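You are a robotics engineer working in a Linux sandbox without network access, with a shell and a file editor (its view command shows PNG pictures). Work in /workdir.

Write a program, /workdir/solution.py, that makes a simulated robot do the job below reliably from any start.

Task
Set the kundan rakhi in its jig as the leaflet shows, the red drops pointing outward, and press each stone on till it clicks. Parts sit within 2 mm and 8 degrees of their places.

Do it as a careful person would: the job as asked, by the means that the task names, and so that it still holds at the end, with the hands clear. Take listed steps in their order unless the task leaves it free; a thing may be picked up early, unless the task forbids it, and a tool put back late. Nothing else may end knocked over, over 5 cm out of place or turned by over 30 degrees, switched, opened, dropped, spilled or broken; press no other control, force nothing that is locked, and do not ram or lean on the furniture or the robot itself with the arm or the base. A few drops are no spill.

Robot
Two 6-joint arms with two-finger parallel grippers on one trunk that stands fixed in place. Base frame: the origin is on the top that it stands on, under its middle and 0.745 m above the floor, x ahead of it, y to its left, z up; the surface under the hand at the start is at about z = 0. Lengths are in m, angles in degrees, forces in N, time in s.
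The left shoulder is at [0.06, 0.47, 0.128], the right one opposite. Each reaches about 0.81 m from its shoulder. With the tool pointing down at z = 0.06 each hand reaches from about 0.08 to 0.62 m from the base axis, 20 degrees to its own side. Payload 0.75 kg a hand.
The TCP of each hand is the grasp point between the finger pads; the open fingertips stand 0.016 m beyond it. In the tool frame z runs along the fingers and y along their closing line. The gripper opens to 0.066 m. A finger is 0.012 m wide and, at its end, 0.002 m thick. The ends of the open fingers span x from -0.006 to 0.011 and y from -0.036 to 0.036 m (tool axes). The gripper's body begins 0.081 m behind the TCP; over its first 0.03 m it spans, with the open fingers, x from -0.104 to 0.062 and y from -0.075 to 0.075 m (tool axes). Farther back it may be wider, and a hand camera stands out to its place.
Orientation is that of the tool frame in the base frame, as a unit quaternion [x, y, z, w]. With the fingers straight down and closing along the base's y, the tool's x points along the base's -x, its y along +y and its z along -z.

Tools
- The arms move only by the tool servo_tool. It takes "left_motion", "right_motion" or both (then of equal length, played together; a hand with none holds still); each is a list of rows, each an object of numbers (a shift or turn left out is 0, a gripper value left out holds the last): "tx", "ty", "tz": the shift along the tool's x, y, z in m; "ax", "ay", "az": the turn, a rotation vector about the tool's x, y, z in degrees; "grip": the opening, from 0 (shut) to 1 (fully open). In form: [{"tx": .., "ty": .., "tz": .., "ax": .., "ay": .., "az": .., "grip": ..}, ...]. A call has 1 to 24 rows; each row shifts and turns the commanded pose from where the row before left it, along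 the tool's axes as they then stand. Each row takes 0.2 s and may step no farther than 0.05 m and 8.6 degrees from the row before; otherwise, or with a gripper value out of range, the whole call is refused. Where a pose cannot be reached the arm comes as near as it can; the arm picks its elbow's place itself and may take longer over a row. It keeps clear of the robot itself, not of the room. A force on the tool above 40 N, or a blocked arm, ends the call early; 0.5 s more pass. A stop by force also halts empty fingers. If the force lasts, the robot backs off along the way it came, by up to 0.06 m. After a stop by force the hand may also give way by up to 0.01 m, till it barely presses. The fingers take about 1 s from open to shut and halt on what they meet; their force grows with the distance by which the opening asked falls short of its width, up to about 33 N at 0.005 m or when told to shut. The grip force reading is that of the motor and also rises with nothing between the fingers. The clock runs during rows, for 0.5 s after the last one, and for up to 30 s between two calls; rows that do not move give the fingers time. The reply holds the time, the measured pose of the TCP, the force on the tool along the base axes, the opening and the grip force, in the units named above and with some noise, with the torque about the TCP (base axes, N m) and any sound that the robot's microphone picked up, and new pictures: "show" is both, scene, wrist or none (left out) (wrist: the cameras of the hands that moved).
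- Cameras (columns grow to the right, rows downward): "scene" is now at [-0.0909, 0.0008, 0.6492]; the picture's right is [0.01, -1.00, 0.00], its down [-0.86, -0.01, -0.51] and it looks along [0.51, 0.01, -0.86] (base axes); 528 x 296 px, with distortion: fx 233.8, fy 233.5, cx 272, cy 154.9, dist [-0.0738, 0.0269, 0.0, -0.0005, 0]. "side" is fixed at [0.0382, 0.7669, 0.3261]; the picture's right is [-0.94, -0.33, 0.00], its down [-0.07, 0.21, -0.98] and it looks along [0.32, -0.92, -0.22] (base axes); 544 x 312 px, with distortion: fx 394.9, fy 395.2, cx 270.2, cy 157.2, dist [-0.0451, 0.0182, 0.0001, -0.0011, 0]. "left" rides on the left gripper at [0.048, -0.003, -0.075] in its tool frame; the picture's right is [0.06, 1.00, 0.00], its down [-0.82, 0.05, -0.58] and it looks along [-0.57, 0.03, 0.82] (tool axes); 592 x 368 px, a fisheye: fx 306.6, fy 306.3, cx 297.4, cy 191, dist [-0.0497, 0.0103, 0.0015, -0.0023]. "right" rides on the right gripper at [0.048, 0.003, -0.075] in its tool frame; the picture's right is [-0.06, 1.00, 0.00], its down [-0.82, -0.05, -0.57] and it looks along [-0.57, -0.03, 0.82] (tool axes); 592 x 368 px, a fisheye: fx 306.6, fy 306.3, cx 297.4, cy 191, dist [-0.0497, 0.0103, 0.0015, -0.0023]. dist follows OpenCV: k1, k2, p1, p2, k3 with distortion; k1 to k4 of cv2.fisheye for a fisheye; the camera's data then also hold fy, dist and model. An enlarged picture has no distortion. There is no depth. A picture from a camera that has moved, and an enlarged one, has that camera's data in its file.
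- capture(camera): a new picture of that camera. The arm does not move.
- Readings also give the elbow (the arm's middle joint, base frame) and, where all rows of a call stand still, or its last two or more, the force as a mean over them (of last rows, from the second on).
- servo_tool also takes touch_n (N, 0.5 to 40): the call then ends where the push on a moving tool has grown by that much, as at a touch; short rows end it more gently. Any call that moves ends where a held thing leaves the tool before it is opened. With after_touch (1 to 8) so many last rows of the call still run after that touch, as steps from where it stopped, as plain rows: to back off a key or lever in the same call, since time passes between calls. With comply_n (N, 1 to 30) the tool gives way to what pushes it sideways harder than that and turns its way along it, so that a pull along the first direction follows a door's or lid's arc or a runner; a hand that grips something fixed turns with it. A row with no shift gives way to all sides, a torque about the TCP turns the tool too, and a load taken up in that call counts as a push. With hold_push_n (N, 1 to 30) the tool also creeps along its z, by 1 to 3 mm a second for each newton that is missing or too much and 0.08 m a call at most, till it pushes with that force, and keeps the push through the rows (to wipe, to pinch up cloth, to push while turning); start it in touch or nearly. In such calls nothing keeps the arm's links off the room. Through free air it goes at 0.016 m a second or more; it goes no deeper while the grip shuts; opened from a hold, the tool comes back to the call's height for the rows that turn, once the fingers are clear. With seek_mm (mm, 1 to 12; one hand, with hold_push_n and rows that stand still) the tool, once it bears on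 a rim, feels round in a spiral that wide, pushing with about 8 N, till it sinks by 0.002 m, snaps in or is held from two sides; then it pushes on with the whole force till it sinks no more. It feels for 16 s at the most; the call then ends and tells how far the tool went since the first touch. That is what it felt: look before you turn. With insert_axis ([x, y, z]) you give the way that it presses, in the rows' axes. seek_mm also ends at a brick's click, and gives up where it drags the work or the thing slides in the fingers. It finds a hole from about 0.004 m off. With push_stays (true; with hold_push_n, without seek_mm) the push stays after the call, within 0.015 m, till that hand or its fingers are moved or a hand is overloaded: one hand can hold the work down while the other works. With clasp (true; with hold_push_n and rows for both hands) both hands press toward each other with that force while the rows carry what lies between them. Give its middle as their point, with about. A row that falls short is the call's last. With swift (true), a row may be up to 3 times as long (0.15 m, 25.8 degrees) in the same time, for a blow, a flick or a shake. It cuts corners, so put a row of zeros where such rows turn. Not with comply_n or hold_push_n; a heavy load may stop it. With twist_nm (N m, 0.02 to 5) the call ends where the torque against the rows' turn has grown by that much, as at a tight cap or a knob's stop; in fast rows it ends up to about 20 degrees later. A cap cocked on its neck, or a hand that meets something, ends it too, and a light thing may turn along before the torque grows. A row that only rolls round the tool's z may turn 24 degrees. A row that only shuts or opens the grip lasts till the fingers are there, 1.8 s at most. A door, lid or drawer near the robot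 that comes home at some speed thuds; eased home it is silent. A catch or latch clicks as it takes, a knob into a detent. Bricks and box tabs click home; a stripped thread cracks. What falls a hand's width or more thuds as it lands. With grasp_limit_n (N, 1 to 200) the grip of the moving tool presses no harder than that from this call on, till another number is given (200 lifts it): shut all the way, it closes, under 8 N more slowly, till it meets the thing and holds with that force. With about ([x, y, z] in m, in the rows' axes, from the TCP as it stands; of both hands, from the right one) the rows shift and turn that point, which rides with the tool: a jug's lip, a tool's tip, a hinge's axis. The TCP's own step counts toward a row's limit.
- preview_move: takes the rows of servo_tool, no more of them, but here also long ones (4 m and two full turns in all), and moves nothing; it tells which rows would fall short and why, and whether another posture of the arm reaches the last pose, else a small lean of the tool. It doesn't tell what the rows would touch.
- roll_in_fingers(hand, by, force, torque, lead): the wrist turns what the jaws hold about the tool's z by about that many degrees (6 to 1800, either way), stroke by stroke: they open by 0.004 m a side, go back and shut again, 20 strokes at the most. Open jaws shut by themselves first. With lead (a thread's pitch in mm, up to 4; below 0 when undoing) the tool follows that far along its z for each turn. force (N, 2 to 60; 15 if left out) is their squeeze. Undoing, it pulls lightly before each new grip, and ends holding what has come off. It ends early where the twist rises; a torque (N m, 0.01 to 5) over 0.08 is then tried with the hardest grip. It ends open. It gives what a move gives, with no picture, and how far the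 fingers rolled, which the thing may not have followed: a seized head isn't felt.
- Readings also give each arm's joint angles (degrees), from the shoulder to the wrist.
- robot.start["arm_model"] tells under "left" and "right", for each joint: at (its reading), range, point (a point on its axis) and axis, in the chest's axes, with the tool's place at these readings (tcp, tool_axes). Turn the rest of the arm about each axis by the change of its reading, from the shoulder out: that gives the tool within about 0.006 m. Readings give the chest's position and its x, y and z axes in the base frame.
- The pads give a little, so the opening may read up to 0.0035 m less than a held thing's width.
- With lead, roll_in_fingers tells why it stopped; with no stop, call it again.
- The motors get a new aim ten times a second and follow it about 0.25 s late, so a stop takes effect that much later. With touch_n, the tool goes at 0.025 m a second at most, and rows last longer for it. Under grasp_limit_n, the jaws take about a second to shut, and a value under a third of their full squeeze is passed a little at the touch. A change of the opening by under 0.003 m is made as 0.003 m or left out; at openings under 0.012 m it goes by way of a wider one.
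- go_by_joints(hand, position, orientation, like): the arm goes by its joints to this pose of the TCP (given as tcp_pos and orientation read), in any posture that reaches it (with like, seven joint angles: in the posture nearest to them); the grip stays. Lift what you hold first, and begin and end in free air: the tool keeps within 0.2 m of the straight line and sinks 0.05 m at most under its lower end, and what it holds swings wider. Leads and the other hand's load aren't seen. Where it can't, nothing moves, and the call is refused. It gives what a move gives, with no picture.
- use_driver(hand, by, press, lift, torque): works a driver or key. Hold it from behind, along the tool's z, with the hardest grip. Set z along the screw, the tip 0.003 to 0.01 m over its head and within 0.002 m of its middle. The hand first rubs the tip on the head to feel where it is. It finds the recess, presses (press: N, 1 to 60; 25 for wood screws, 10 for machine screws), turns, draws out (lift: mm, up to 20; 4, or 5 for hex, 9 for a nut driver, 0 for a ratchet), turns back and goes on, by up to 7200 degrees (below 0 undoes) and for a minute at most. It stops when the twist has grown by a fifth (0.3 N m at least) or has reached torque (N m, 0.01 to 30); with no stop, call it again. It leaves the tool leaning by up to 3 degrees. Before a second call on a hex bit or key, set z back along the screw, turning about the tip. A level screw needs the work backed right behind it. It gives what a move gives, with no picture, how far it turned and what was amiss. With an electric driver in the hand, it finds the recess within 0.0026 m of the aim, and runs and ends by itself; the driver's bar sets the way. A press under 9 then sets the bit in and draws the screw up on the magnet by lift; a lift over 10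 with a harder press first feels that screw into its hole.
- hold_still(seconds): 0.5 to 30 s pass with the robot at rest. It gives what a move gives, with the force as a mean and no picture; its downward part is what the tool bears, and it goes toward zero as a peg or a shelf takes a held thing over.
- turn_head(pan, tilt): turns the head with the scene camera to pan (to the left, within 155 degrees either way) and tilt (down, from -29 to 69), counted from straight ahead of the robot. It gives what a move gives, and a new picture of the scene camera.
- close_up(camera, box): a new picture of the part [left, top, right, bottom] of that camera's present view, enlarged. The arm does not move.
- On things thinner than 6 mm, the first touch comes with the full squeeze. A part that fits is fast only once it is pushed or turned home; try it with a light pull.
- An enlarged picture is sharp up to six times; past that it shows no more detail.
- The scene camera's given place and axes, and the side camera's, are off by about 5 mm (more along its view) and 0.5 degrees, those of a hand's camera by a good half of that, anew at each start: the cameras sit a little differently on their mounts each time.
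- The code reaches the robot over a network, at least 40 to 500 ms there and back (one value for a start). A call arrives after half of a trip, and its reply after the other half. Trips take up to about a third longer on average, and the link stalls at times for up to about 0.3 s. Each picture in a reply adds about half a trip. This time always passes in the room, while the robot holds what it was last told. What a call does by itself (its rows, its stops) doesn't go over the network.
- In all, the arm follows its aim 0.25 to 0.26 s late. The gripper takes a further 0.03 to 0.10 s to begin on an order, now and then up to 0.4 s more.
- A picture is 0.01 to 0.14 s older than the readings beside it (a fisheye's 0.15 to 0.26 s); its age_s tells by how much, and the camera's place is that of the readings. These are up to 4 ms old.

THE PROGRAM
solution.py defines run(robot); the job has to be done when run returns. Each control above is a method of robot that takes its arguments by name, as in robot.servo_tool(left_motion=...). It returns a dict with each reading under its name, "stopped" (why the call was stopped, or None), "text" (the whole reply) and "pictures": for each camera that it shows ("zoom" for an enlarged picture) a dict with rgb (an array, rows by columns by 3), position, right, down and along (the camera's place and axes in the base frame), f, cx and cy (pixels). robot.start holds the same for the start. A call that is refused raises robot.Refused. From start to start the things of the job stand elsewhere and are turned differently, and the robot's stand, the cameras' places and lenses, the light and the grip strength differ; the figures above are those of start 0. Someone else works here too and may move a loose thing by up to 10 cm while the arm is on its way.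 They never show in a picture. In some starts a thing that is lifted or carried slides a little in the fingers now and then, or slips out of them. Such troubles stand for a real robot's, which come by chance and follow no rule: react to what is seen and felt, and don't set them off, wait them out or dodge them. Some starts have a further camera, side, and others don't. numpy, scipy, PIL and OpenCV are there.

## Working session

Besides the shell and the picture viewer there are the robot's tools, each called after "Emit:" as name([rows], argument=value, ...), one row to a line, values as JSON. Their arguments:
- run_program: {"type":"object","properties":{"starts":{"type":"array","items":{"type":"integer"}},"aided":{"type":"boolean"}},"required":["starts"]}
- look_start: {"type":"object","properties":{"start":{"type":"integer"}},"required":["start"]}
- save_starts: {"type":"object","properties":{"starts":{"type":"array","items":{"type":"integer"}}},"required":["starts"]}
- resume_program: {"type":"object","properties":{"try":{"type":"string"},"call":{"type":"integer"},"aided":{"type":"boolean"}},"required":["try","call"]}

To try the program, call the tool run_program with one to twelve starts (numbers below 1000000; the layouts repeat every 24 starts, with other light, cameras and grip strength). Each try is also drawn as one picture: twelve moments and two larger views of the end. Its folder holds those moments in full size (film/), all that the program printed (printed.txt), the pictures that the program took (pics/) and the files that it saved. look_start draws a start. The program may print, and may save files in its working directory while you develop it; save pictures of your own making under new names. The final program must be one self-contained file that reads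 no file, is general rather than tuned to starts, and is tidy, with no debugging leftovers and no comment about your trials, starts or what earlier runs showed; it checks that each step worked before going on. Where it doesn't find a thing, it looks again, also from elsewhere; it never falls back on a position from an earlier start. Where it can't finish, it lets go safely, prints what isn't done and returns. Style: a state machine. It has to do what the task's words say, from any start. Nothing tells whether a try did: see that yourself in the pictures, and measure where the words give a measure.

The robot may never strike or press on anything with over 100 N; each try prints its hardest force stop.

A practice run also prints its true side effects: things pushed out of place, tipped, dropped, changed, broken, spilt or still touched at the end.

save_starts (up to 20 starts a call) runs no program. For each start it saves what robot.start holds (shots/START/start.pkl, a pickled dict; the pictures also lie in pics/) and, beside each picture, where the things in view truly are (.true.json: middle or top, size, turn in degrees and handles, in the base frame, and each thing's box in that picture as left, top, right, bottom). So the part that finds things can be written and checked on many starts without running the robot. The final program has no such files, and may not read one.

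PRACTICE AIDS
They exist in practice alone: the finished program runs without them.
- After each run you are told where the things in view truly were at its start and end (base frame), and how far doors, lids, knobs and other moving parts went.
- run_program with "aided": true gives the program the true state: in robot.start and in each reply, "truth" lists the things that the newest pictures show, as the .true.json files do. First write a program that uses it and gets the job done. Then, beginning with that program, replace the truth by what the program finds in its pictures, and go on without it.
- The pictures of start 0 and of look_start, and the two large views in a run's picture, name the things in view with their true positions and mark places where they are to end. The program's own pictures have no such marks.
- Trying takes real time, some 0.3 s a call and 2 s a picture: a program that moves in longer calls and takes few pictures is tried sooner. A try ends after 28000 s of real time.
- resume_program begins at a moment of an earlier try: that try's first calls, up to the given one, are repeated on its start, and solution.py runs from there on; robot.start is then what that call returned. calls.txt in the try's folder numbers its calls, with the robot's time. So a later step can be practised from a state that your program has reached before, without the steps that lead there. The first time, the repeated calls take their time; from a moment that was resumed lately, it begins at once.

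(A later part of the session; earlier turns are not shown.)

```bash
cd /workdir && cat src/g_job.py
```

```text
# -------------------------------------------------------------- state machine

CHART_HEIGHT = 19.0
HEAD_TURNS = ((0, 57), (35, 57), (-35, 57), (0, 40), (0, 69), (70, 57), (-70, 57))
JIG_WIDTH = 100.0
SEARCH_REACH = 55.0
MOST_DOUBT = 14
MOST_ROLLS = 15
MOST_SETBACKS = 12


class Job:
    """Each state is a method that does its step, checks it and returns the next state."""

    def __init__(self, robot):
        self.robot = robot
        self.arms = [Arm(robot, side) for side in ("left", "right")]
        self.arm = None
        self.jig = None
        self.stands = []        # what the head camera first saw standing about
        self.patches = []       # what it saw last, less the parts that have been picked since
        self.backings = {}      # the backing's pose by each arm's own measure
        self.misses = 0         # how often in a row it was not seen there
        self.begin(0)

    def begin(self, step):
        self.step = step        # the leaflet's step that is being done
        self.setbacks = 0
        self.picks = []         # the patches that have been taken for the part
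        self.spots = []         # where it is still to be looked for, and from which side
        self.failed = []        # the tool's poses at setbacks
        self.part = None        # the part's pose where it lies, or lay last
        self.fallen = False     # whether that may be anywhere but flat on its stand
        self.rolls = 0          # how often it has been rolled since it toppled
        self.grasp = None       # the tool's pose on the part, as planned
        self.held = None        # the part's pose in the tool frame, while it is held
        self.seat = None        # the part's pose on the backing
        self.tries = 0          # how often it has been brought there in this grip
        self.placed = False     # whether it has been let go there
        self.rejections = 0     # how often it was then seen not to sit
        self.tamps = 0          # how often it has been pressed since it was let go

    def run(self):
        state = self.survey
        state = self.robot.resume(self) or state  #D
        while state and self.setbacks < MOST_SETBACKS + 3:
            self.robot.mark(self, state)  #D
            try:
                state = state()
            except (Setback, self.robot.Refused) as setback:
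                print(f"Step {self.step + 1}: {setback}")
                self.robot.say("SETBACK", setback)  #D
                self.setbacks += 1
                self.failed += [self.arm.tool] if self.arm else []
                state = self.recover if self.setbacks < MOST_SETBACKS and self.step < len(LEAFLET) else self.finish
        if self.step < len(LEAFLET):
            print("Not done:", ", ".join(kind.name for kind, _ in LEAFLET[self.step:]))

    @property
    def kind(self):
        return LEAFLET[self.step][0]

    @property
    def backing(self):
        return self.backing_for(self.arm)

    def backing_for(self, arm):
        return self.backings.get(arm, shift(*self.jig[:2], FELT_HEIGHT))

    def built(self):
        """The parts that are set, on the backing. Borders have play, so only stones tell its place."""
        return [solid for kind, seat in LEAFLET[:self.step]
                for solid in moved(kind.shape if kind.is_stone else untraced(kind.shape), seat)]

    def rakhi(self):
        return moved(BACKING + self.built(), self.backing)

    def place_of(self, patch, arm):
        """The pose, by an arm's own measure, of a part on its stand that the head camera has seen."""
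        return shift(*(patch.middle - self.jig)[:2], ON_STAND) @ levelled(self.backing_for(arm))

    def relief(self):
        """What stands around the part."""
        stands = [solid for patch in self.stands for solid in moved(
            [loft("wood", (square(patch.width / 2 - 1), -1))], self.place_of(patch, self.arm))]
        floor = min(solid.corners[:, 2].min() for solid in moved(self.kind.shape, self.part))
        return Relief(floor, stands + self.rakhi())

    def is_holding(self):
        return self.held is not None and abs(self.arm.width + 1.2 - 2 * self.kind.half) < 2

    def off_seat(self, part):
        """How far a pose of the part is from its seat: aside, above and turned."""
        off = inverse(self.backing @ self.seat) @ part
        return np.hypot(*off[:2, 3]), off[2, 3], abs(wrapped(heading(off), self.kind.period))

    def over_seat(self, height):
        """The tool's pose that holds the part over its seat. An outer stone has to pass close by
        the crystal border, so it is held a little outward and left to its stud to draw in."""
        outward = self.seat[:2, 3] / max(np.hypot(*self.seat[:2, 3]), 1) * min(0.3 + 0.3 * self.tries, 1.2)
        return self.backing @ shift(*outward, height) @ self.seat @ inverse(self.held)

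    # Moves and looks that several states share.

    def travel(self, goal, opening=None):
        self.arm.go(raised(self.arm.tool), raised(goal), goal, opening=opening)

    def reach(self, goal, opening=None):
        """Goes straight to a pose if it is close by, and over the top if not."""
        if np.linalg.norm((goal - self.arm.tool)[:2, 3]) > 20 or abs(heading(inverse(self.arm.tool) @ goal)) > 15:
            self.travel(goal, opening)
        else:
            self.arm.go(goal, opening=opening)

    def let_go(self):
        arm = self.arm
        if arm.width < 2 * self.kind.half + 3:
            arm.grip(self.kind.loose)
        self.part, self.held = levelled(arm.tool @ self.held), None
        arm.go(shift(z=20) @ arm.tool)
        arm.grip(2 * self.kind.half + CLEAR)

    def sight(self, shape, guess, radius, uncertainty, reach, around=(), behind=(), **search):
        view = self.arm.look(guess[:3, 3], radius + reach)
        fit = find_shape(view, shape, guess, uncertainty, reach,
                         around=[*self.arm.fingers(), *around, *view.backdrop(behind)], **search)
        self.robot.sighted(self, view, guess, fit)  #D
        return view, fit

    def sight_part(self, guess, uncertainty, reach, **search):
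        """The part's pose close to a guess, or None. A picture tells distance poorly, so the guess has a say."""
        view, fit = self.sight(self.kind.shape, guess, self.kind.radius, uncertainty, reach, **search)
        ray = guess[:3, 3] - view.camera[:3, 3]
        nearer = ray * (ray @ (guess - fit.pose)[:3, 3]) / (ray @ ray)
        nearer *= min(0.5, 0.8 / max(np.linalg.norm(nearer), 1e-6))
        return shift(*nearer) @ fit.pose if fit.support > FAIR_SUPPORT else None

    def other_stones(self):
        """The poses of the stones that might be mistaken for the part: those that are set and those still to come."""
        if not self.kind.is_stone:
            return []
        return [*(self.backing @ seat for kind, seat in LEAFLET[:self.step] if kind.is_stone),
                *(self.place_of(patch, self.arm) for patch in self.patches if patch.width < 20 and patch.has_gem)]

    def look_for_part(self, point, side, distance, clear, reach):
        """A view of a point's surroundings without the other stones, or None if it is out of reach."""
        tool = view_from(self.arm, side, point, self.backing, distance, clear)
        if tool is None:
            return None
        self.travel(tool, FULL_OPENING)
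        view = self.arm.look(point, self.kind.radius + reach)
        for stone in self.other_stones():
            view.ignore(carry(stone, self.kind.shape[0].corners))
        return view

    def find_part(self, spot, side):
        """The pose of the part, if it lies near a spot. A look from high up tells where to look closely."""
        arm, kind = self.arm, self.kind
        view = self.look_for_part(spot, side, distance=210, clear=23, reach=SEARCH_REACH)
        places = []
        for trial in fallen_poses(view, kind, spot, SEARCH_REACH, arm.fingers()) if view else []:
            place = view.on_level(view.project(trial[:3, 3]), spot[2])
            if all(np.linalg.norm(place - other) > 12 for other in places):
                places.append(place)
        for place in places[:3]:
            view = self.look_for_part(place, side, distance=150, clear=15, reach=12)
            fit = view and find_fallen(view, kind, place, arm.fingers(), self.rakhi())
            if fit: self.robot.sighted(self, view, shift(*place), fit)  #D
            if fit and self.is_loose(fit.pose):
                return at_rest(fit.pose)
        return None

    def is_loose(self, found):
        """Whether what was found is none of the other stones. The jig may have been shifted, so it is seen anew."""
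        if self.kind.is_stone and np.hypot(*(found - self.backing)[:2, 3]) < 0.7 * JIG_WIDTH:
            self.sight_backing()
        return all(np.hypot(*(found - stone)[:2, 3]) > 7 for stone in self.other_stones())

    def sight_backing(self):
        in_hand = [] if self.held is None else moved(self.kind.shape, self.arm.tool @ self.held)
        for scale in (1, 3):
            view, fit = self.sight(BACKING + self.built(), levelled(self.backing), 50,
                                   spread(1.5, (0.4, 0.4, 2)) * scale ** 2, 5 * scale, in_hand,
                                   headings=np.array([0, -2, 2, -4, 4]) * scale, rises=(0,) if scale == 1 else (0, 3))
            if fit.support > FAIR_SUPPORT:
                self.backings[self.arm], self.misses = fit.pose, 0
                return view
        self.misses += 1
        raise Setback("the backing is not seen")

    def sight_held(self):
        """Sees how the part lies in the fingers, where a stone may roll; tells if it lay as thought."""
        if not self.is_holding():
            raise Setback(f"the {self.kind.name} has slipped out of the fingers")
        rolls = range(-36, 37, 6) if self.kind.is_stone else (0,)
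        for scale in (1, 3):
            thought = self.arm.tool @ self.held
            part = self.sight_part(thought, spread(scale ** 2, (2 * scale ** 2, 2 * scale ** 2, 20)), 3 * scale,
                                   behind=self.rakhi(), headings=rolls)
            if part is not None:
                self.held, off = inverse(self.arm.tool) @ part, inverse(thought) @ part
                return np.linalg.norm(off[:3, 3]) < 1.5 and lean(off) < 4 and abs(
                    wrapped(heading(off), self.kind.period)) < 4
        raise Setback(f"the {self.kind.name} is not seen in the fingers")

    def sight_seated(self):
        """How far the part is from its seat, aside and turned, if it lies flat at its level."""
        self.sight_backing()
        part = self.sight_part(self.backing @ self.seat, spread((2, 2, 0.15), (0.3, 0.3, 20)), 4, around=self.rakhi(),
                               headings=range(-36, 37, 6) if self.kind.is_stone else (-8, -4, 0, 4, 8))
        if part is None:
            return np.inf, np.inf
        self.part = levelled(part)
        aside, _, turned = self.off_seat(part)
        self.robot.say("   SEATED", np.array([aside, turned]))  #D
        return aside, turned

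    def shows_in_place(self, view, step):
        """Whether a view of the finished rakhi shows the part of a step in its place."""
        kind, seat = LEAFLET[step]
        others = [solid for other, place in LEAFLET if place is not seat for solid in moved(other.shape, place)]
        fit = find_shape(view, kind.shape, self.backing @ seat, spread((2, 2, 0.15), (0.3, 0.3, 10)), 3,
                         around=moved(BACKING + others, self.backing) + self.arm.fingers())
        off = inverse(self.backing @ seat) @ fit.pose
        self.robot.say("   review", kind.name, deg(vector_of(off)), round(fit.support, 2), fit.edges)  #D
        return (fit.support > FAINT_SUPPORT and np.hypot(*off[:2, 3]) < 2
                and (kind in (WHITE, GREEN) or abs(heading(off)) < 8))

    def scene_view(self, box):
        return View(self.robot.close_up(camera="scene", box=box)["pictures"]["zoom"])

    # The states.

    def survey(self):
        """Finds the jig and what lies around it with the head camera."""
        for arm in self.arms:
            park(arm)
        for pan, tilt in np.roll(HEAD_TURNS, -(self.setbacks // 3), 0).tolist():
            lens = self.robot.turn_head(pan=pan, tilt=tilt)["pictures"]["scene"]
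            whole = self.scene_view([0, 0, *lens["rgb"].shape[1::-1]])
            jig = jig_among(patches_on([whole], (300, 0, CHART_HEIGHT), 600, 3))
            if jig is None:
                continue
            views = [self.scene_view(box_around(lens, camera_pose(lens), jig.middle + [x, y, 0], 115))
                     for x, y in product((-60, 110), (-150, 150))]
            self.patches = patches_on(views, jig.middle, 350, 1)
            jig = jig_among(self.patches) or jig
            under_way = self.held is not None or self.placed
            if self.jig is not None and np.linalg.norm(jig.middle - self.jig) > 8:
                self.backings = {self.arm: shift(*jig.middle - self.jig) @ self.backing} if under_way else {}
                self.stands = []
            self.jig = jig.middle
            self.stands = self.stands or [patch for patch in self.patches if patch is not jig]
            self.robot.say("  jig", self.jig, len(self.patches))  #D
            return self.recover if under_way else self.choose
        raise Setback("the jig is not seen")

    def choose(self):
        """Picks the part for the leaflet's next step, and the arm and grasp for it. What has failed counts as worse."""
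        if self.step == len(LEAFLET):
            return self.review
        kind, seat = LEAFLET[self.step]
        doubts = [patch.doubt(2 * kind.half, kind.surface)
                  + 5 * sum(np.linalg.norm(patch.middle - pick.middle) < 20 for pick in self.picks)
                  for patch in self.patches]
        options, change_of_arm = [], 2 - 3 * len(self.picks)
        for doubt, patch in sorted(zip(doubts, self.patches), key=lambda pair: pair[0]):
            if doubt > (options[0][1] + 3 if options else MOST_DOUBT):
                break
            for arm in self.arms:
                cost, grasp = best_grasp(arm, kind, self.place_of(patch, arm), seat, self.backing_for(arm), self.failed)
                if grasp is not None:
                    options.append((cost + change_of_arm * (arm is not self.arm), doubt, arm, patch, grasp))
        if not options:
            raise Setback(f"no {kind.name} is seen within reach")
        cost, doubt, arm, patch, grasp = min(options, key=lambda option: option[0])  #D
        self.robot.say("  plan", arm.side, round(cost, 1), round(doubt, 1), patch.middle, "tilt", round(180 - lean(grasp)))  #D
        *_, arm, patch, self.grasp = min(options, key=lambda option: option[0])
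        if self.arm not in (None, arm):
            park(self.arm)
        self.arm = arm
        if arm not in self.backings:
            return self.calibrate
        self.patches.remove(patch)
        self.picks.append(patch)
        self.part, self.seat, self.fallen = self.place_of(patch, arm), seat, False
        return self.locate

    def calibrate(self):
        """Learns the arm's errors from views of the backing and of its own fingers."""
        arm, shape = self.arm, BACKING + self.built()
        calibration = Calibration(arm, self.backing)
        views = varied_views(arm, self.backing, 10)
        for tool in views:
            self.travel(shift(*calibration.backing[:3, 3] - calibration.first[:3, 3]) @ tool, FULL_OPENING)
            if calibration.sightings:
                view, fit = self.sight(shape, calibration.backing, 52, spread(5, 3), 10,
                                       headings=(-2, 0, 2), rises=(-4, 0, 4))
            else:
                view, fit = self.sight(shape, calibration.backing, 50, spread(15, 6), 30,
                                       headings=range(-42, 43, 6), rises=range(-18, 19, 6))
                fit = fit_shape(view, shape, fit.pose, spread(15, 6), arm.fingers(), reaches=(14, 8, 5, 3, 3))
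            if fit.support > FAIR_SUPPORT:
                calibration.add(view, fit)
        if len(calibration.sightings) < 5:
            raise Setback("the backing is not seen")
        ray = FINGERTIP - arm.mount[:3, 3]
        self.travel(pose(views[0][:3, :3], calibration.backing[:3, 3]) @ shift(*-FINGERTIP - 0.55 * ray))
        for opening in (45, 30):
            arm.grip(opening)
            view = arm.look(carry(arm.tool, FINGERTIP), 32)
            fit = find_shape(view, finger_shape(arm.width), arm.tool, spread(4, 0.4), 10,
                             rises=(-6, -3, 0, 3, 6), around=moved(shape, calibration.backing))
            self.robot.say("   fingers", deg(vector_of(inverse(arm.tool) @ fit.pose)), round(fit.support, 2), fit.edges)  #D
            if fit.support > FAIR_SUPPORT:
                calibration.add(view, fit, of_fingers=True)
        self.backings[arm] = calibration.backing
        self.robot.say("  offsets", np.degrees(arm.offsets), "mount", deg(vector_of(inverse(arm.given_mount) @ arm.mount)), "B", deg(vector_of(self.backing)))  #D
        return self.choose

    def locate(self):
        """Finds the part on its stand with the hand camera."""
        kind = self.kind
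        self.travel(shift(z=35) @ self.part @ self.grasp, 2 * kind.half + WIDE)
        view, fit = self.sight(kind.shape, self.part, kind.radius, spread((18, 18, 1), (0.5, 0.5, 90)), 18,
                               headings=kind.headings)
        if fit.support < FAIR_SUPPORT or not view.has_colours(kind, fit.pose):
            raise Setback(f"the {kind.name} is not on its stand")
        self.part = levelled(fit.pose)
        return self.take

    def search(self):
        """Looks for a part that has fallen or been moved, spot by spot. It may have fallen into its place."""
        self.part, self.fallen = self.find_part(*self.spots.pop(0)), True
        if self.part is None:
            if self.spots:
                return self.search
            raise Setback(f"the {self.kind.name} is not found along its way")
        self.spots.clear()
        if is_toppled(self.part):
            return self.roll
        aside, above, turned = self.off_seat(self.part)
        self.placed = aside < 2.5 and above < 2 and turned < 8 and lean(self.part) < 5 and self.rejections < 2
        return self.inspect if self.placed else self.take

    def roll(self):
        """Rolls a toppled stone toward its base with the fingertips, to look for it anew."""
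        arm, kind, thought = self.arm, self.kind, self.part
        self.rolls += 1
        stroke = best_stroke(arm, kind, thought, self.backing, self.failed, self.relief())
        if stroke is None or self.rolls > MOST_ROLLS:
            self.part = None
            raise Setback(f"the {kind.name} cannot be rolled onto its base")
        self.travel(shift(z=25) @ stroke[0], 2 * kind.half + CLEAR)
        self.correct_part()
        start, *rest = (shift(*(self.part - thought)[:2, 3]) @ tool for tool in stroke)
        arm.grip(0)
        arm.settle(start, FINGERTIP, aside=1.2, height=1.0)
        arm.go(*rest)
        self.robot.say("   stroke", arm.gap(rest[-1], FINGERTIP), "lean", round(lean(self.part)), "tilt", round(180 - lean(start)))  #D
        self.failed.append(start)
        return self.recover

    def take(self):
        """Grips the part at the right height."""
        arm, kind = self.arm, self.kind
        opening = 2 * kind.half + self.plan_grasp()
        self.reach(shift(z=14) @ self.part @ self.grasp, opening)
        for slack in (0, 0.2, 0.5, 1, np.inf):
            self.correct_part()
            arm.settle(self.part @ self.grasp, FINGERTIP, aside=0.9, height=0.5)
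            self.correct_part()
            self.held, self.tries, arm.clicked = inverse(self.grasp), 0, False
            arm.grip(0)
            if not self.is_holding():
                raise Setback(f"the fingers did not close on the {kind.name}")
            sunk = -arm.gap(self.part @ self.grasp, FINGERTIP)[2]
            self.robot.say("   width", round(arm.width - 2 * kind.half, 1), "sunk", round(sunk, 1))  #D
            if -0.7 - slack < sunk < 1.3 + slack:
                break
            arm.grip(opening)
            self.held = None
        self.held = inverse(arm.tool) @ self.part
        self.held[1, 3] = 0
        return self.bring

    def plan_grasp(self):
        """Settles the grasp and the turn of the seat; tells how much wider than the part the fingers may open."""
        kind, seat = LEAFLET[self.step]
        relief = self.relief() if self.fallen else None
        _, grasp = best_grasp(self.arm, kind, self.part, seat, self.backing, self.failed, relief)
        if grasp is None:
            self.part = None
            raise Setback(f"the {kind.name} is out of this arm's reach")
        self.grasp, self.seat = grasp, best_seat(self.arm, kind, seat, grasp, self.backing)[1]
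        if relief: self.robot.say("   fallen", deg(vector_of(inverse(self.backing) @ self.part)), "lean", round(lean(self.part)), "cost", round(_, 1), "clearance", np.array([relief.clearances(self.part @ grasp, 2 * kind.half, w).min() for w in (WIDE, NARROW)]), "tilt", round(180 - lean(grasp)))  #D
        if not relief or relief.clearances(self.part @ grasp, 2 * kind.half, WIDE).min() > 0.3:
            return WIDE
        clearance = relief.clearances(self.part @ grasp, 2 * kind.half, NARROW).min()
        self.grasp = shift(z=np.clip(0.2 - clearance, 0, 1.2)) @ grasp
        return NARROW

    def correct_part(self):
        scale = 2 if self.fallen else 1
        part = self.sight_part(self.part, spread(2, (0.5, 0.5, 3)) * scale ** 2, 3 * scale, behind=self.rakhi())
        if part is None:
            raise Setback(f"the {self.kind.name} is not between the fingers")
        self.part = at_rest(part) if self.fallen else levelled(part)

    def bring(self):
        """Carries the part to just over its seat."""
        arm, kind = self.arm, self.kind
        self.tries += 1
        arm.go(shift(z=12) @ arm.tool)
        for _ in range(3):
            _, self.seat = best_seat(arm, kind, LEAFLET[self.step][1], inverse(self.held), self.backing)
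            self.reach(self.over_seat(kind.hover + 12))
            if self.sight_held():
                break
        self.sight_backing()
        arm.settle(self.over_seat(kind.hover), self.held[:3, 3], aside=0.6, height=1.0)
        if not self.sight_held():
            raise Setback(f"the {kind.name} has slid in the fingers")
        self.robot.say("   hover", self.off_seat_now())  #D
        return self.press if kind.is_stone else self.lower

    def off_seat_now(self):  #D
        return deg(vector_of(inverse(self.backing @ self.seat) @ self.arm.tool @ self.held))  #D

    def lower(self):
        """Lowers a border or the tile over its step."""
        arm = self.arm
        arm.creep(self.over_seat(1.5), self.held[:3, 3], aside=0.7, height=0.7, steps=10, stride=3.0)
        self.robot.say("   lowered", self.off_seat_now(), arm.push)  #D
        aside, above, _ = self.off_seat(arm.tool @ self.held)
        if above > 3.7 + 0.4 * self.tries or aside > (0.75 + 0.15 * self.tries if above > 2.6 else 2):
            raise Setback(f"the {self.kind.name} does not go over its step")
        return self.release

    def press(self):
        """Presses a stone on its stud till it clicks."""
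        arm = self.arm
        arm.creep(self.over_seat(1.0), self.held[:3, 3], aside=1.5, height=1.0, steps=10, stride=3.0)
        self.robot.say("   lowered", self.off_seat_now(), arm.push)  #D
        if self.off_seat(arm.tool @ self.held)[1] > STUD_HEIGHT + 0.15 * self.tries and not arm.clicked:
            raise Setback(f"the {self.kind.name} does not get down to its stud")
        arm.push_till_click(self.held[:3, 3], most=22, opening=self.kind.loose)
        aside, above, _ = self.off_seat(arm.tool @ self.held)
        if arm.clicked or self.tries > 1 and aside < 3 and above < 2:
            return self.release
        raise Setback(f"the {self.kind.name} did not click")

    def release(self):
        self.placed = True
        self.let_go()
        return self.inspect

    def inspect(self):
        """Checks that the part sits in its place, and that a stone has clicked."""
        arm, kind = self.arm, self.kind
        aside, turned = self.sight_seated()
        if not arm.clicked and (aside > 0.9 or turned > 5):
            # What lies askew may seem to sit from one side, but not from two.
            arm.go(shift(*arm.tool[:3, 1] * 40 + [0, 0, 10]) @ arm.tool)
            second = self.sight_seated()
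            aside, turned = second if aside == np.inf else np.maximum((aside, turned), second)
        if kind.is_stone and not arm.clicked and aside < 2.5 and self.tamps < 2:
            return self.tamp
        if not (arm.clicked or aside < 1.7 and turned < 7):
            self.placed, self.rejections, self.tamps = False, self.rejections + 1, 0
            raise Setback(f"the {kind.name} does not sit in its place")
        if kind.is_stone and not arm.clicked:
            print(f"Not sure: a {kind.name} sits on its stud, but no click was heard")
        self.begin(self.step + 1)
        return self.choose

    def tamp(self):
        """Presses a stone that sits loose on its stud with the fingertips."""
        arm = self.arm
        self.tamps += 1
        top = carry(self.backing @ self.seat, (0, 0, STONE_TOP + 1))
        goal = pose((self.backing @ self.seat @ self.grasp)[:3, :3], top) @ shift(*-FINGERTIP)
        self.reach(shift(z=22) @ goal, opening=0)
        arm.settle(shift(z=4) @ goal, FINGERTIP, aside=0.6, height=1.0)
        arm.creep(goal, FINGERTIP, aside=1.5, height=0.7, steps=8, stride=3.0)
        arm.push_till_click(FINGERTIP, most=29)
        arm.go(shift(z=15) @ arm.tool)
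        arm.grip(2 * self.kind.half + CLEAR)
        return self.inspect

    def review(self):
        """Looks the whole rakhi over, since setting one part may have shifted another."""
        unseen = range(len(LEAFLET))
        for tool in varied_views(self.arm, self.backing, 4):
            self.travel(tool, FULL_OPENING)
            view = self.sight_backing()
            unseen = [step for step in unseen if not self.shows_in_place(view, step)]
            if not unseen:
                break
        for step in unseen:
            print(f"Not done: the {LEAFLET[step][0].name} of step {step + 1} is not seen in its place")
        return self.finish

    def put_down(self):
        """Lays the part on the mat, best behind the jig, to take it anew."""
        arm, kind = self.arm, self.kind
        options = []
        for way, angle in product(range(-150, 181, 30), range(0, 360, 45)):
            spot = turn(z=way) @ shift(JIG_WIDTH / 2 + 1.4 * kind.half + 15, 0, ON_MAT + 1.5) @ turn(z=angle)
            tool = shift(*self.backing[:3, 3]) @ spot @ inverse(self.held)
            options.append((strain(arm, tool, self.backing) + abs(way) / 30, tool))
        goal = min(options, key=lambda option: option[0])[1]
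        self.travel(shift(z=14) @ goal)
        arm.settle(goal, FINGERTIP, aside=3, height=1.0)
        self.let_go()
        self.fallen = True
        return self.take if self.setbacks < MOST_SETBACKS else self.finish

    def recover(self):
        """Gets the hand clear after a setback and takes the step up again from where it stands."""
        if self.held is not None and (self.arm.clicked or self.placed):
            return self.release
        if self.held is not None and not self.is_holding():
            self.let_go()
        if self.held is None and self.arm:
            self.arm.go(raised(self.arm.tool))
        if self.misses > 1:
            self.misses = 0
            return self.survey
        if self.held is not None:
            return self.bring if self.tries < 4 else self.put_down
        if self.placed:
            self.reach(shift(z=20 + 3 * self.setbacks) @ self.backing @ self.seat @ self.grasp,
                       2 * self.kind.half + CLEAR)
            return self.inspect
        if self.part is not None:
            home = self.place_of(self.picks[-1], self.arm)
            self.spots, self.part = spots_along(self.part, home, self.backing), None
        return self.search if self.spots else self.survey

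    def finish(self):
        """Lets go of what is still held and takes the hands clear."""
        if self.is_holding() and not self.arm.clicked and self.setbacks <= MOST_SETBACKS:
            return self.put_down
        if self.held is not None:
            self.let_go()
        for arm in self.arms:
            park(arm)
        return None


def park(arm):
    place = shift(*arm.chain.shoulder + [270, 0, 130]) @ DOWN
    if np.linalg.norm(arm.tool[:3, 3] - place[:3, 3]) > 30:
        arm.go(shift(z=max(130 - arm.tool[2, 3], 0)) @ arm.tool, place)


def spots_along(lost, home, backing):
    """Where a part may lie that was lost between its stand and the backing, each from two sides, the nearest first."""
    way = np.linspace(home[:2, 3], backing[:2, 3], int(np.hypot(*(backing - home)[:2, 3]) / (1.5 * SEARCH_REACH)) + 2)
    spots = sorted([lost[:2, 3], *way], key=lambda spot: np.hypot(*spot - lost[:2, 3]))
    return [(np.r_[spot, home[2, 3]], side) for side in (0, 180) for spot in spots]


def jig_among(patches):
    jig = min(patches, key=lambda patch: patch.doubt(JIG_WIDTH, "red"), default=None)
    return jig if jig and jig.doubt(JIG_WIDTH, "red") < 5 else None


def run(robot):
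    robot = Rec(robot)  #D
    try: Job(robot).run()  #D
    except Done: pass  #D
    finally: robot.save()  #D
    return  #D
    Job(robot).run()
```

```bash
cd /workdir && cat src/f_plan.py src/d_arm.py
```

```text
# ------------------------------------------------------------------- planning

# Corners of the gripper's body in the tool frame.
BODY = np.array(list(product((-104, 62), (-75, 75), (-81, -111))), float)
LEAFLET_FOOT = 165.0
LEAFLET_SLOPE = np.tan(25 * DEGREE)

# Heights over the backing's felt.
ON_STAND, ON_MAT, TRAVEL_HEIGHT = -7.0, -17.0, 42.0

# How much wider than a part the fingers open: in a tight spot, to take it, and to look at it.
NARROW, WIDE, CLEAR = 6.0, 14.0, 25.0

# Ahead of a toppled stone's rear and over its foot: where the shut fingertips go to roll it, and where it lands.
STROKE, LANDING = ((-5.5, 2.3), (0, 2.8), (9.5, 11.5)), (16, 2.5)


def strain(arm, tool, backing):
    """How awkward a pose is for an arm; infinite if it is out of reach or too near the leaflet or the table."""
    body = carry(tool, BODY) - backing[:3, 3]
    if (body[:, 0] > LEAFLET_FOOT + LEAFLET_SLOPE * (body[:, 2] + FELT_HEIGHT)).any() or body[:, 2].min() < 15:
        return np.inf
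    joints = arm.joints_for(tool)
    if joints is None:
        return np.inf
    return (max(arm.chain.stretch(tool) - 555, 0) / 16) ** 2 + (joints[5] / (150 * DEGREE)) ** 4


def grasps_of(kind):
    """Poses of the tool on a part, each with its cost, the upright ones first."""
    tilts, flips = sorted(range(-32, 33, 4), key=abs), (0, 180) if kind.tips[0] else (0,)
    for tilt, side, flip in product(tilts, range(0, 360, kind.period), flips):
        tips = turn(z=side) @ shift(*kind.tips) @ shift(z=3.5 * abs(np.sin(tilt * DEGREE)))
        yield (tilt / (8 if kind.is_stone else 11)) ** 2, tips @ turn(z=flip) @ turn(y=tilt) @ DOWN @ shift(*-FINGERTIP)


def best_seat(arm, kind, seat, grasp, backing):
    """Of a seat's equal turns, the easiest one that keeps the fingers off the borders, and its strain."""
    turns = [seat @ turn(z=angle) for angle in range(0, 360, kind.period)]
    return min(((strain(arm, backing @ turned @ grasp, backing), turned) for turned in turns
                if abs((turned @ grasp)[:2, 1] @ seat[:2, 3]) <= 0.4 * np.hypot(*seat[:2, 3])),
               key=lambda option: option[0], default=(np.inf, seat))


class Relief:
    """The heights of some solids that stand on a floor, millimetre by millimetre."""

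    HALF = 1000

    def __init__(self, floor, solids):
        self.heights = np.full((2 * self.HALF,) * 2, floor, np.float32)
        for solid in sorted(solids, key=lambda solid: solid.top):
            cv2.fillConvexPoly(self.heights, cv2.convexHull(self.cells(solid.corners)), max(solid.top, floor))

    def cells(self, points):
        return np.round(points[:, :2] + self.HALF).astype(np.int32)

    def clearances(self, tool, width, spare):
        """How far points on the fingers' ends stay above it while they close to a width from some way more."""
        points = [(across * (5 + 0.27 * up), side * (width / 2 + 0.5 + out * (spare / 2 + 0.45 * up)), -up)
                  for across, side, out, up in product((-1, 0, 1), (-1, 1), (0, 0.5, 1), (0, 6, 12))]
        points = carry(tool, FINGERTIP + points)
        x, y = self.cells(points).T
        return points[:, 2] - self.heights[y, x]

    def hindrance(self, tool, width, spare):
        return np.clip(-self.clearances(tool, width, spare), 0, 4).sum()


def likeness(tool, failed):
    """The cost of turning the tool as in tries that have failed."""
    return 3 * sum(np.linalg.norm(vector_of(inverse(other) @ tool)[3:]) < 10 * DEGREE for other in failed)


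def best_grasp(arm, kind, part, seat, backing, failed, relief=None):
    """The grasp with which an arm best takes a part and sets it on its seat, and its cost.
    Grasps cost more if they are like those that have failed, or if something is in the fingers' way."""
    best = np.inf, None
    for cost, grasp in grasps_of(kind):
        cost += likeness(part @ grasp, failed)
        if relief:
            cost += relief.hindrance(part @ grasp, 2 * kind.half, NARROW)
        if cost < best[0]:
            cost += strain(arm, part @ grasp, backing)
        if cost < best[0]:
            cost += best_seat(arm, kind, seat, grasp, backing)[0]
        if cost < best[0]:
            best = cost, grasp
    return best


def best_stroke(arm, kind, stone, backing, failed, relief):
    """The tool's poses along a stroke that rolls a toppled stone toward its base, or None."""
    corners = np.vstack([solid.corners for solid in moved(kind.shape, stone)])
    lowest, mat = corners[:, 2].min(), backing[2, 3] + ON_MAT
    foot = shift(*carry(stone, (0, 0, STONE_TOP / 2))[:2], lowest if lowest > mat + 5 else mat)
    ways = [-stone[:2, 2]] if lean(stone) < 165 else [(stone @ turn(z=flank))[:2, 0] for flank in FLANKS]
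    options = []
    for (x, y), veer, side, tilt in product(ways, range(-150, 181, 30), (90, -90), range(-30, 31, 10)):
        way = foot @ turn(z=np.arctan2(y, x) / DEGREE + veer)
        rear = way @ shift(carry(inverse(way), corners)[:, 0].min())
        hand = turn(z=side) @ turn(y=tilt) @ DOWN @ shift(*-FINGERTIP)
        *stroke, landing = (rear @ shift(ahead, 0, up) @ hand for ahead, up in (*STROKE, LANDING))
        cost = abs(veer) / 6 + (tilt / 12) ** 2 + likeness(stroke[0], failed) + strain(arm, stroke[0], backing)
        options.append((cost + 2 * relief.hindrance(stroke[0], 0, 2) + relief.hindrance(landing, 0, 2) / 2, stroke))
    cost, stroke = min(options, key=lambda option: option[0])
    return stroke if cost < np.inf else None


def facing(arm, point, rotation, distance, clear=8):
    """The tool's pose at which its camera sees a point from a distance, some way clear of the fingertips."""
    ray = FINGERTIP + [clear, 0, 0] - arm.mount[:3, 3]
    return shift(*point) @ rotation @ shift(*-arm.mount[:3, 3] - ray * distance / np.linalg.norm(ray))


def raised(tool):
    """A tool's pose, lifted till the fingertips pass over everything."""
    lowest = carry(tool, FINGERTIP + [[0, 35, 0], [0, -35, 0]])[:, 2].min()
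    return shift(z=max(FELT_HEIGHT + TRAVEL_HEIGHT - lowest, 0)) @ tool


def view_from(arm, side, point, backing, distance, clear):
    """An easy pose that shows a point, from about a given side."""
    options = []
    for yaw, tilt in product(range(-173, 180, 30), [(0, 0), *circle(18, 4)]):
        tool = raised(facing(arm, point, turn(z=side + yaw) @ DOWN @ turn(*tilt), distance, clear))
        options.append((strain(arm, tool, backing) + (yaw / 90) ** 2 + np.hypot(*tilt) / 6, tool))
    cost, tool = min(options, key=lambda option: option[0])
    return tool if cost < np.inf else None


def varied_views(arm, backing, count):
    """Poses that show the backing with the joints set as differently as can be, the easiest first."""
    options = []
    tilts = [(0, 0), (20, 0), (-20, 0), (0, 20), (0, -25), (15, -20), (-15, -20), (15, 20), (-15, 20), (0, 35)]
    for yaw, tilt, distance in product(range(-173, 180, 30), tilts, (150, 190)):
        tool = facing(arm, backing[:3, 3], turn(z=yaw) @ DOWN @ turn(*tilt), distance)
        tips = carry(tool, FINGERTIP + [[0, 36, 0], [0, -36, 0]])
        cost = strain(arm, tool, backing) if tips[:, 2].min() > backing[2, 3] + 35 else np.inf
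        if cost < 6:
            options.append((cost + np.hypot(*tilt) / 10 - distance / 100, arm.joints_for(tool), tool))
    chosen = sorted(options, key=lambda option: option[0])[:1]
    while len(chosen) < min(count, len(options)):
        chosen.append(max(options, key=lambda option: min(
            np.linalg.norm((option[1] - other[1]) * [1, 1, 1, 1, 1, 0.4]) for other in chosen)))
    return [tool for _, _, tool in chosen[:1] + sorted(chosen[1:], key=lambda option: option[1][5])]


# ----------------------------------------------------------------------- arms

FULL_OPENING = 66.0
WRIST_TO_TCP = 200.0
LONGEST_STRETCH = 600.0
FRICTION_BAND = np.array([0.2, 0.85, 0.5, 0.2, 0.2, 0.15]) * DEGREE
COMPLIANCE = 1 / np.array([43e3, 200e3, 180e3, 10.4e3, 37.1e3, 10.4e3])     # radians per N mm
FREE_PUSH = 3.5     # N that friction alone shows on the way down
TOUCH_PUSH = 2.5    # N more that tell of a touch
LIGHT_PUSH = 4.0


class Setback(Exception):
    """A step did not go as it should."""


def rows_for(change):
    """The rows of servo_tool that add up to a change of pose, in a straight line."""
    ahead, twist = np.split(vector_of(change), 2)
    count = int(max(np.linalg.norm(ahead) / 45, np.linalg.norm(twist) / (8 * DEGREE))) + 1
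    steps = [motion(np.r_[0, 0, 0, -twist * k / count])[:3, :3] @ ahead for k in range(count)]
    return [dict(zip(("tx", "ty", "tz", "ax", "ay", "az"), (np.r_[step / 1000, twist / DEGREE] / count).tolist()))
            for step in steps]


class Chain:
    """The kinematics of one arm."""

    def __init__(self, model, chest):
        self.used = [k for k, axis in enumerate(model["axis"]) if any(axis)]
        self.rest = np.array(model["at"])[self.used] * DEGREE
        self.points = (np.array(model["point"])[self.used] + chest) * 1000
        axes = np.array(model["axis"])[self.used]
        self.axes = axes / np.linalg.norm(axes, axis=1, keepdims=True)
        self.limits = np.array(model["range"])[self.used] * DEGREE
        self.home = pose(Rotation.from_matrix(np.array(model["tool_axes"]).T).as_matrix(),
                         (np.array(model["tcp"]) + chest) * 1000)
        self.shoulder = self.points[1]

    def forward(self, joints):
        """The tool's pose, and its motion about the base's origin for each joint."""
        link, axes, points = np.eye(4), [], []
        for axis, point, angle in zip(self.axes, self.points, joints - self.rest):
            axes.append(link[:3, :3] @ axis)
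            points.append(link[:3, :3] @ point + link[:3, 3])
            rotation = cv2.Rodrigues(axis * angle)[0]
            link = link @ pose(rotation, point - rotation @ point)
        return link @ self.home, np.c_[np.cross(points, axes), axes].T

    def tool(self, joints):
        return self.forward(joints)[0]

    def stretch(self, tool):
        return np.linalg.norm(carry(tool, (0, 0, -WRIST_TO_TCP)) - self.shoulder)

    def solve(self, goal, joints=None):
        """The joint angles for a tool pose, or None."""
        if joints is None:
            toward = goal[:2, 3] - self.shoulder[:2]
            joints = np.array([np.arctan2(toward[1], toward[0]) * self.axes[0, 2], 0.4, 1.3, 0, 1.4, 0])
            joints[5] = heading(inverse(self.tool(joints)) @ goal) * DEGREE * np.sign(
                self.axes[5] @ self.home[:3, 2])
        for _ in range(40):
            tool, jacobian = self.forward(joints)
            miss = vector_of(inverse(tool) @ goal)
            if abs(miss).max() < 1e-5:
                return np.r_[joints[:5], wrapped(joints[5], 2 * np.pi)]
            step = np.linalg.lstsq(adjoint(inverse(tool)) @ jacobian, miss, rcond=None)[0]
            joints = joints + step * min(1, 0.4 / abs(step).max())
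        return None


class Arm:
    """One arm with its gripper and camera. Poses are true ones: the readings, less their errors."""

    def __init__(self, robot, side):
        self.robot, self.side = robot, side
        self.chain = Chain(robot.start["arm_model"][side], np.array(robot.start["chest position"]))
        self.lens = robot.start["pictures"][side]
        self.take(robot.start)
        self.given_mount = inverse(self.chain.tool(self.joints)) @ camera_pose(self.lens)
        self.mount = self.given_mount
        self.offsets = np.zeros(6)
        self.aim = self.chain.tool(self.joints)
        self.sag = np.array([0, -0.45, 0, 0, 0, 0]) * DEGREE
        self.clicked = False

    def take(self, reply):
        read = pose(Rotation.from_quat(reply[self.side + "_orientation"]).as_matrix(),
                    np.array(reply[self.side + "_tcp_pos"]) * 1000)
        rounded = np.array(reply[self.side + "_joint angles"])[self.chain.used] * DEGREE
        exact = self.chain.solve(read, rounded)
        self.joints = rounded if exact is None else exact
        self.width = reply[self.side + "_width"] * 1000
        self.push = reply[self.side + "_wrist_force"][2]

    @property
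    def tool(self):
        return self.chain.tool(self.joints + self.offsets)

    def fingers(self):
        return moved(finger_shape(self.width), self.tool)

    def joints_for(self, goal, stretch=591.0, margin=8.0):
        """The readings at which the tool has a pose, or None if it is out of reach."""
        joints = self.chain.solve(goal) if self.chain.stretch(goal) <= stretch else None
        if joints is None:
            return None
        joints = wrapped(joints - self.offsets, 2 * np.pi)
        low, high = self.chain.limits.T
        return joints if ((joints > low + margin * DEGREE) & (joints < high - margin * DEGREE)).all() else None

    def near(self, goal, joints=None):
        """The readings for a pose close to given ones."""
        joints = self.joints if joints is None else joints
        exact = self.chain.solve(goal, joints + self.offsets)
        if exact is None:
            raise Setback("out of reach")
        return joints + wrapped(exact - self.offsets - joints, 2 * np.pi)

    def outward(self, goal):
        way = np.r_[goal[:2, 3] - self.chain.shoulder[:2], 0]
        return way / np.linalg.norm(way)

    def drawn_in(self, goal):
        """A pose, shifted toward the shoulder if it is too far."""
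        return shift(*-1.1 * max(self.chain.stretch(goal) - LONGEST_STRETCH, 0) * self.outward(goal)) @ goal

    def play(self, rows):
        reply = self.robot.servo_tool(**{self.side + "_motion": rows})
        self.take(reply)
        self.clicked |= any(sound in str(reply.get("heard")) for sound in ("snap", "click"))
        if reply.get("heard"): self.robot.say("  heard", reply["heard"])  #D
        if "leant" in reply["text"]: self.robot.say("  LEANT")  #D
        if reply["stopped"]:
            self.aim = self.chain.tool(self.joints)
            raise Setback(reply["stopped"])
        if "out of reach" in reply["text"]:
            self.aim = self.chain.tool(self.joints + self.sag)
            raise Setback("the arm fell short")

    def send(self, aims, opening=None, rest=1):
        """Plays a path of the motors' aims, given as joint angles."""
        poses = [self.aim, *map(self.chain.tool, aims)]
        rows = [row for before, after in zip(poses, poses[1:]) for row in rows_for(inverse(before) @ after)]
        rows += [{"tx": 0.0} for _ in range(rest)]
        if opening is not None:
            rows[0]["grip"] = float(np.clip(opening / FULL_OPENING, 0, 1))
        for first in range(0, len(rows), 24):
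            self.play(rows[first:first + 24])
        self.aim = poses[-1]

    def grip(self, opening):
        self.send([], opening, rest=4)

    def follow(self, path, opening=None):
        """Moves through free air along joint readings, aiming past each joint's friction and sag."""
        aims, lead = [], self.sag + 1
        for before, after in zip([self.joints, *path], path):
            last, lead = lead, self.sag + FRICTION_BAND * np.clip((after - before) / (0.05 * DEGREE), -1, 1)
            if abs(lead - last)[1:3].max() > FRICTION_BAND[2]:
                aims.append(before + lead)
            aims.append(after + lead)
        self.send(aims, opening)
        slid = abs(after - before) > 0.1 * DEGREE
        self.sag = np.clip(self.sag + 0.6 * slid * np.clip(after - self.joints, -DEGREE, DEGREE),
                           -2 * DEGREE, 2 * DEGREE)

    def go(self, *goals, opening=None):
        """Moves in straight lines, turning the wrist the way its joints allow."""
        path = [self.joints]
        for goal in map(self.drawn_in, goals):
            start, end = path[-1], self.joints_for(goal, LONGEST_STRETCH + 2, margin=0)
            if end is None:
                raise Setback("out of reach")
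            here = self.chain.tool(start + self.offsets)[:3, 3]
            count = int(max(np.linalg.norm(goal[:3, 3] - here) / 35, abs(end - start).max() / (7 * DEGREE))) + 1
            for share in np.arange(1, count + 1) / count:
                between = start + (end - start) * share
                turned = self.chain.tool(between + self.offsets)[:3, :3]
                path.append(self.near(self.drawn_in(pose(turned, here + (goal[:3, 3] - here) * share)), between))
        self.follow(path[1:], opening)

    def gap(self, goal, point):
        """How far a point of the tool lies from where it is at a pose."""
        return carry(self.tool, point) - carry(goal, point)

    def creep(self, goal, point, aside, height, steps=6, stride=6.0):
        """Sinks a point of the tool to where it is at a pose, or till it touches; tells if it got there."""
        touching = max(self.push, FREE_PUSH) + TOUCH_PUSH
        for step in range(steps + 1):
            gap = self.gap(goal, point)
            if stride < 6: self.robot.say("     creep", gap, self.push)  #D
            if np.hypot(*gap[:2]) < aside and abs(gap[2]) < height:
                return True
            aim = self.chain.solve(shift(*-0.65 * np.r_[gap[:2], min(gap[2], stride)]) @ self.aim, self.joints)
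            if step == steps or gap[2] < -height or aim is None or self.push > touching:
                return False
            self.send([aim], rest=0)

    def settle(self, goal, point, aside, height):
        """As creep, from free air. Friction makes a joint that turns back lag widely,
        so the tool comes down at a slant and creeps on the same way."""
        slant = carry(turn(z=45), 2.1 * self.outward(goal)) + [0, 0, 6]
        for slack in (1, 1.3, 1.6, 2, 2.5, 3, 3.5):
            self.follow([self.near(self.drawn_in(shift(*slant * share) @ goal)) for share in (2.7, 1.6, 1)])
            first = self.gap(goal, point) - slant  #D
            if self.push > FREE_PUSH + 2 * TOUCH_PUSH and self.gap(goal, point)[2] > 3:
                raise Setback("something is in the hand's way")
            if self.creep(goal, point, aside * slack, height * slack):
                self.robot.say("  settled", slack, first, self.gap(goal, point), round(self.chain.stretch(goal)))  #D
                return
        raise Setback("the hand does not get to its place")

    def push_till_click(self, point, most, opening=None):
        """Pushes down at a point of the tool, harder and harder, and then eases off. After a click the
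        fingers open under a light push: under more they would strike down, under none they might lift the work."""
        tool, motions = self.chain.forward(self.joints + self.offsets)
        down = np.array([0, 0, -1.0])
        give = COMPLIANCE * (motions.T @ np.r_[down, np.cross(carry(tool, point), down)])
        friction = FRICTION_BAND * np.sign(give) * [0, 1, 1, 0, 0, 0]
        start = self.joints + self.sag
        for force in range(1, most + 2, 3):
            if self.clicked or self.push > most - 3:
                break
            self.send([start + friction + give * force])
            self.robot.say("     push", force, carry(self.tool, point) - carry(tool, point), self.push)  #D
            if self.clicked and force > LIGHT_PUSH:
                self.send([start + friction + give * LIGHT_PUSH], rest=0)
                self.robot.say("     light", carry(self.tool, point) - carry(tool, point), self.push)  #D
        self.send([start + 0.6 * friction], opening if self.clicked else None)
        self.robot.say("     eased", carry(self.tool, point) - carry(tool, point), self.push)  #D

    def look(self, point, radius):
        """An enlarged picture of what lies within a radius of a point."""
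        camera = self.tool @ self.mount
        reply = self.robot.close_up(camera=self.side, box=box_around(self.lens, camera, point, radius))
        view = View(reply["pictures"]["zoom"], np.linalg.norm(point - camera[:3, 3]))
        exact = self.chain.solve(view.camera @ inverse(self.given_mount), self.joints)
        if exact is not None:
            self.joints = exact
        view.camera = self.tool @ self.mount
        return view


class Calibration:
    """Finds an arm's zero errors, its camera's mount and the backing's place from all sightings."""

    SIGMAS = np.r_[10, 10, 10, 1e-5, 1e-5, 1.0, [3 * DEGREE] * 6, [4] * 3, [0.35 * DEGREE] * 3]

    def __init__(self, arm, backing):
        self.arm, self.backing, self.first = arm, backing, backing
        self.sightings = []

    def add(self, view, fit, of_fingers=False):
        slack = spread(0.1, 0.3) if of_fingers else spread(0.2, 0.15)
        weight = fit.information @ np.linalg.inv(np.eye(6) + slack @ fit.information)
        self.sightings.append((None if of_fingers else self.arm.joints, inverse(view.camera) @ fit.pose, weight))
        for _ in range(3):
            self.improve()

    def improve(self):
        arm = self.arm
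        state = np.r_[vector_of(inverse(self.first) @ self.backing), arm.offsets,
                      vector_of(inverse(arm.given_mount) @ arm.mount)]
        normal, gradient = np.diag(self.SIGMAS ** -2), state / self.SIGMAS ** 2
        for joints, seen, weight in self.sightings:
            jacobian = np.zeros((6, 18))
            jacobian[:, 12:] = adjoint(inverse(seen))
            if joints is None:
                miss = vector_of(arm.mount @ seen)
            else:
                tool, motions = arm.chain.forward(joints + arm.offsets)
                miss = vector_of(inverse(self.backing) @ tool @ arm.mount @ seen)
                jacobian[:, :12] = np.c_[-np.eye(6), adjoint(inverse(self.backing)) @ motions]
            trust = weight / (1 + miss @ weight @ miss / 50)
            normal += jacobian.T @ trust @ jacobian
            gradient += jacobian.T @ trust @ miss
        step = -np.linalg.solve(normal, gradient)
        self.backing = self.backing @ motion(step[:6])
        arm.offsets = arm.offsets + step[6:12]
        arm.mount = arm.mount @ motion(step[12:])
```

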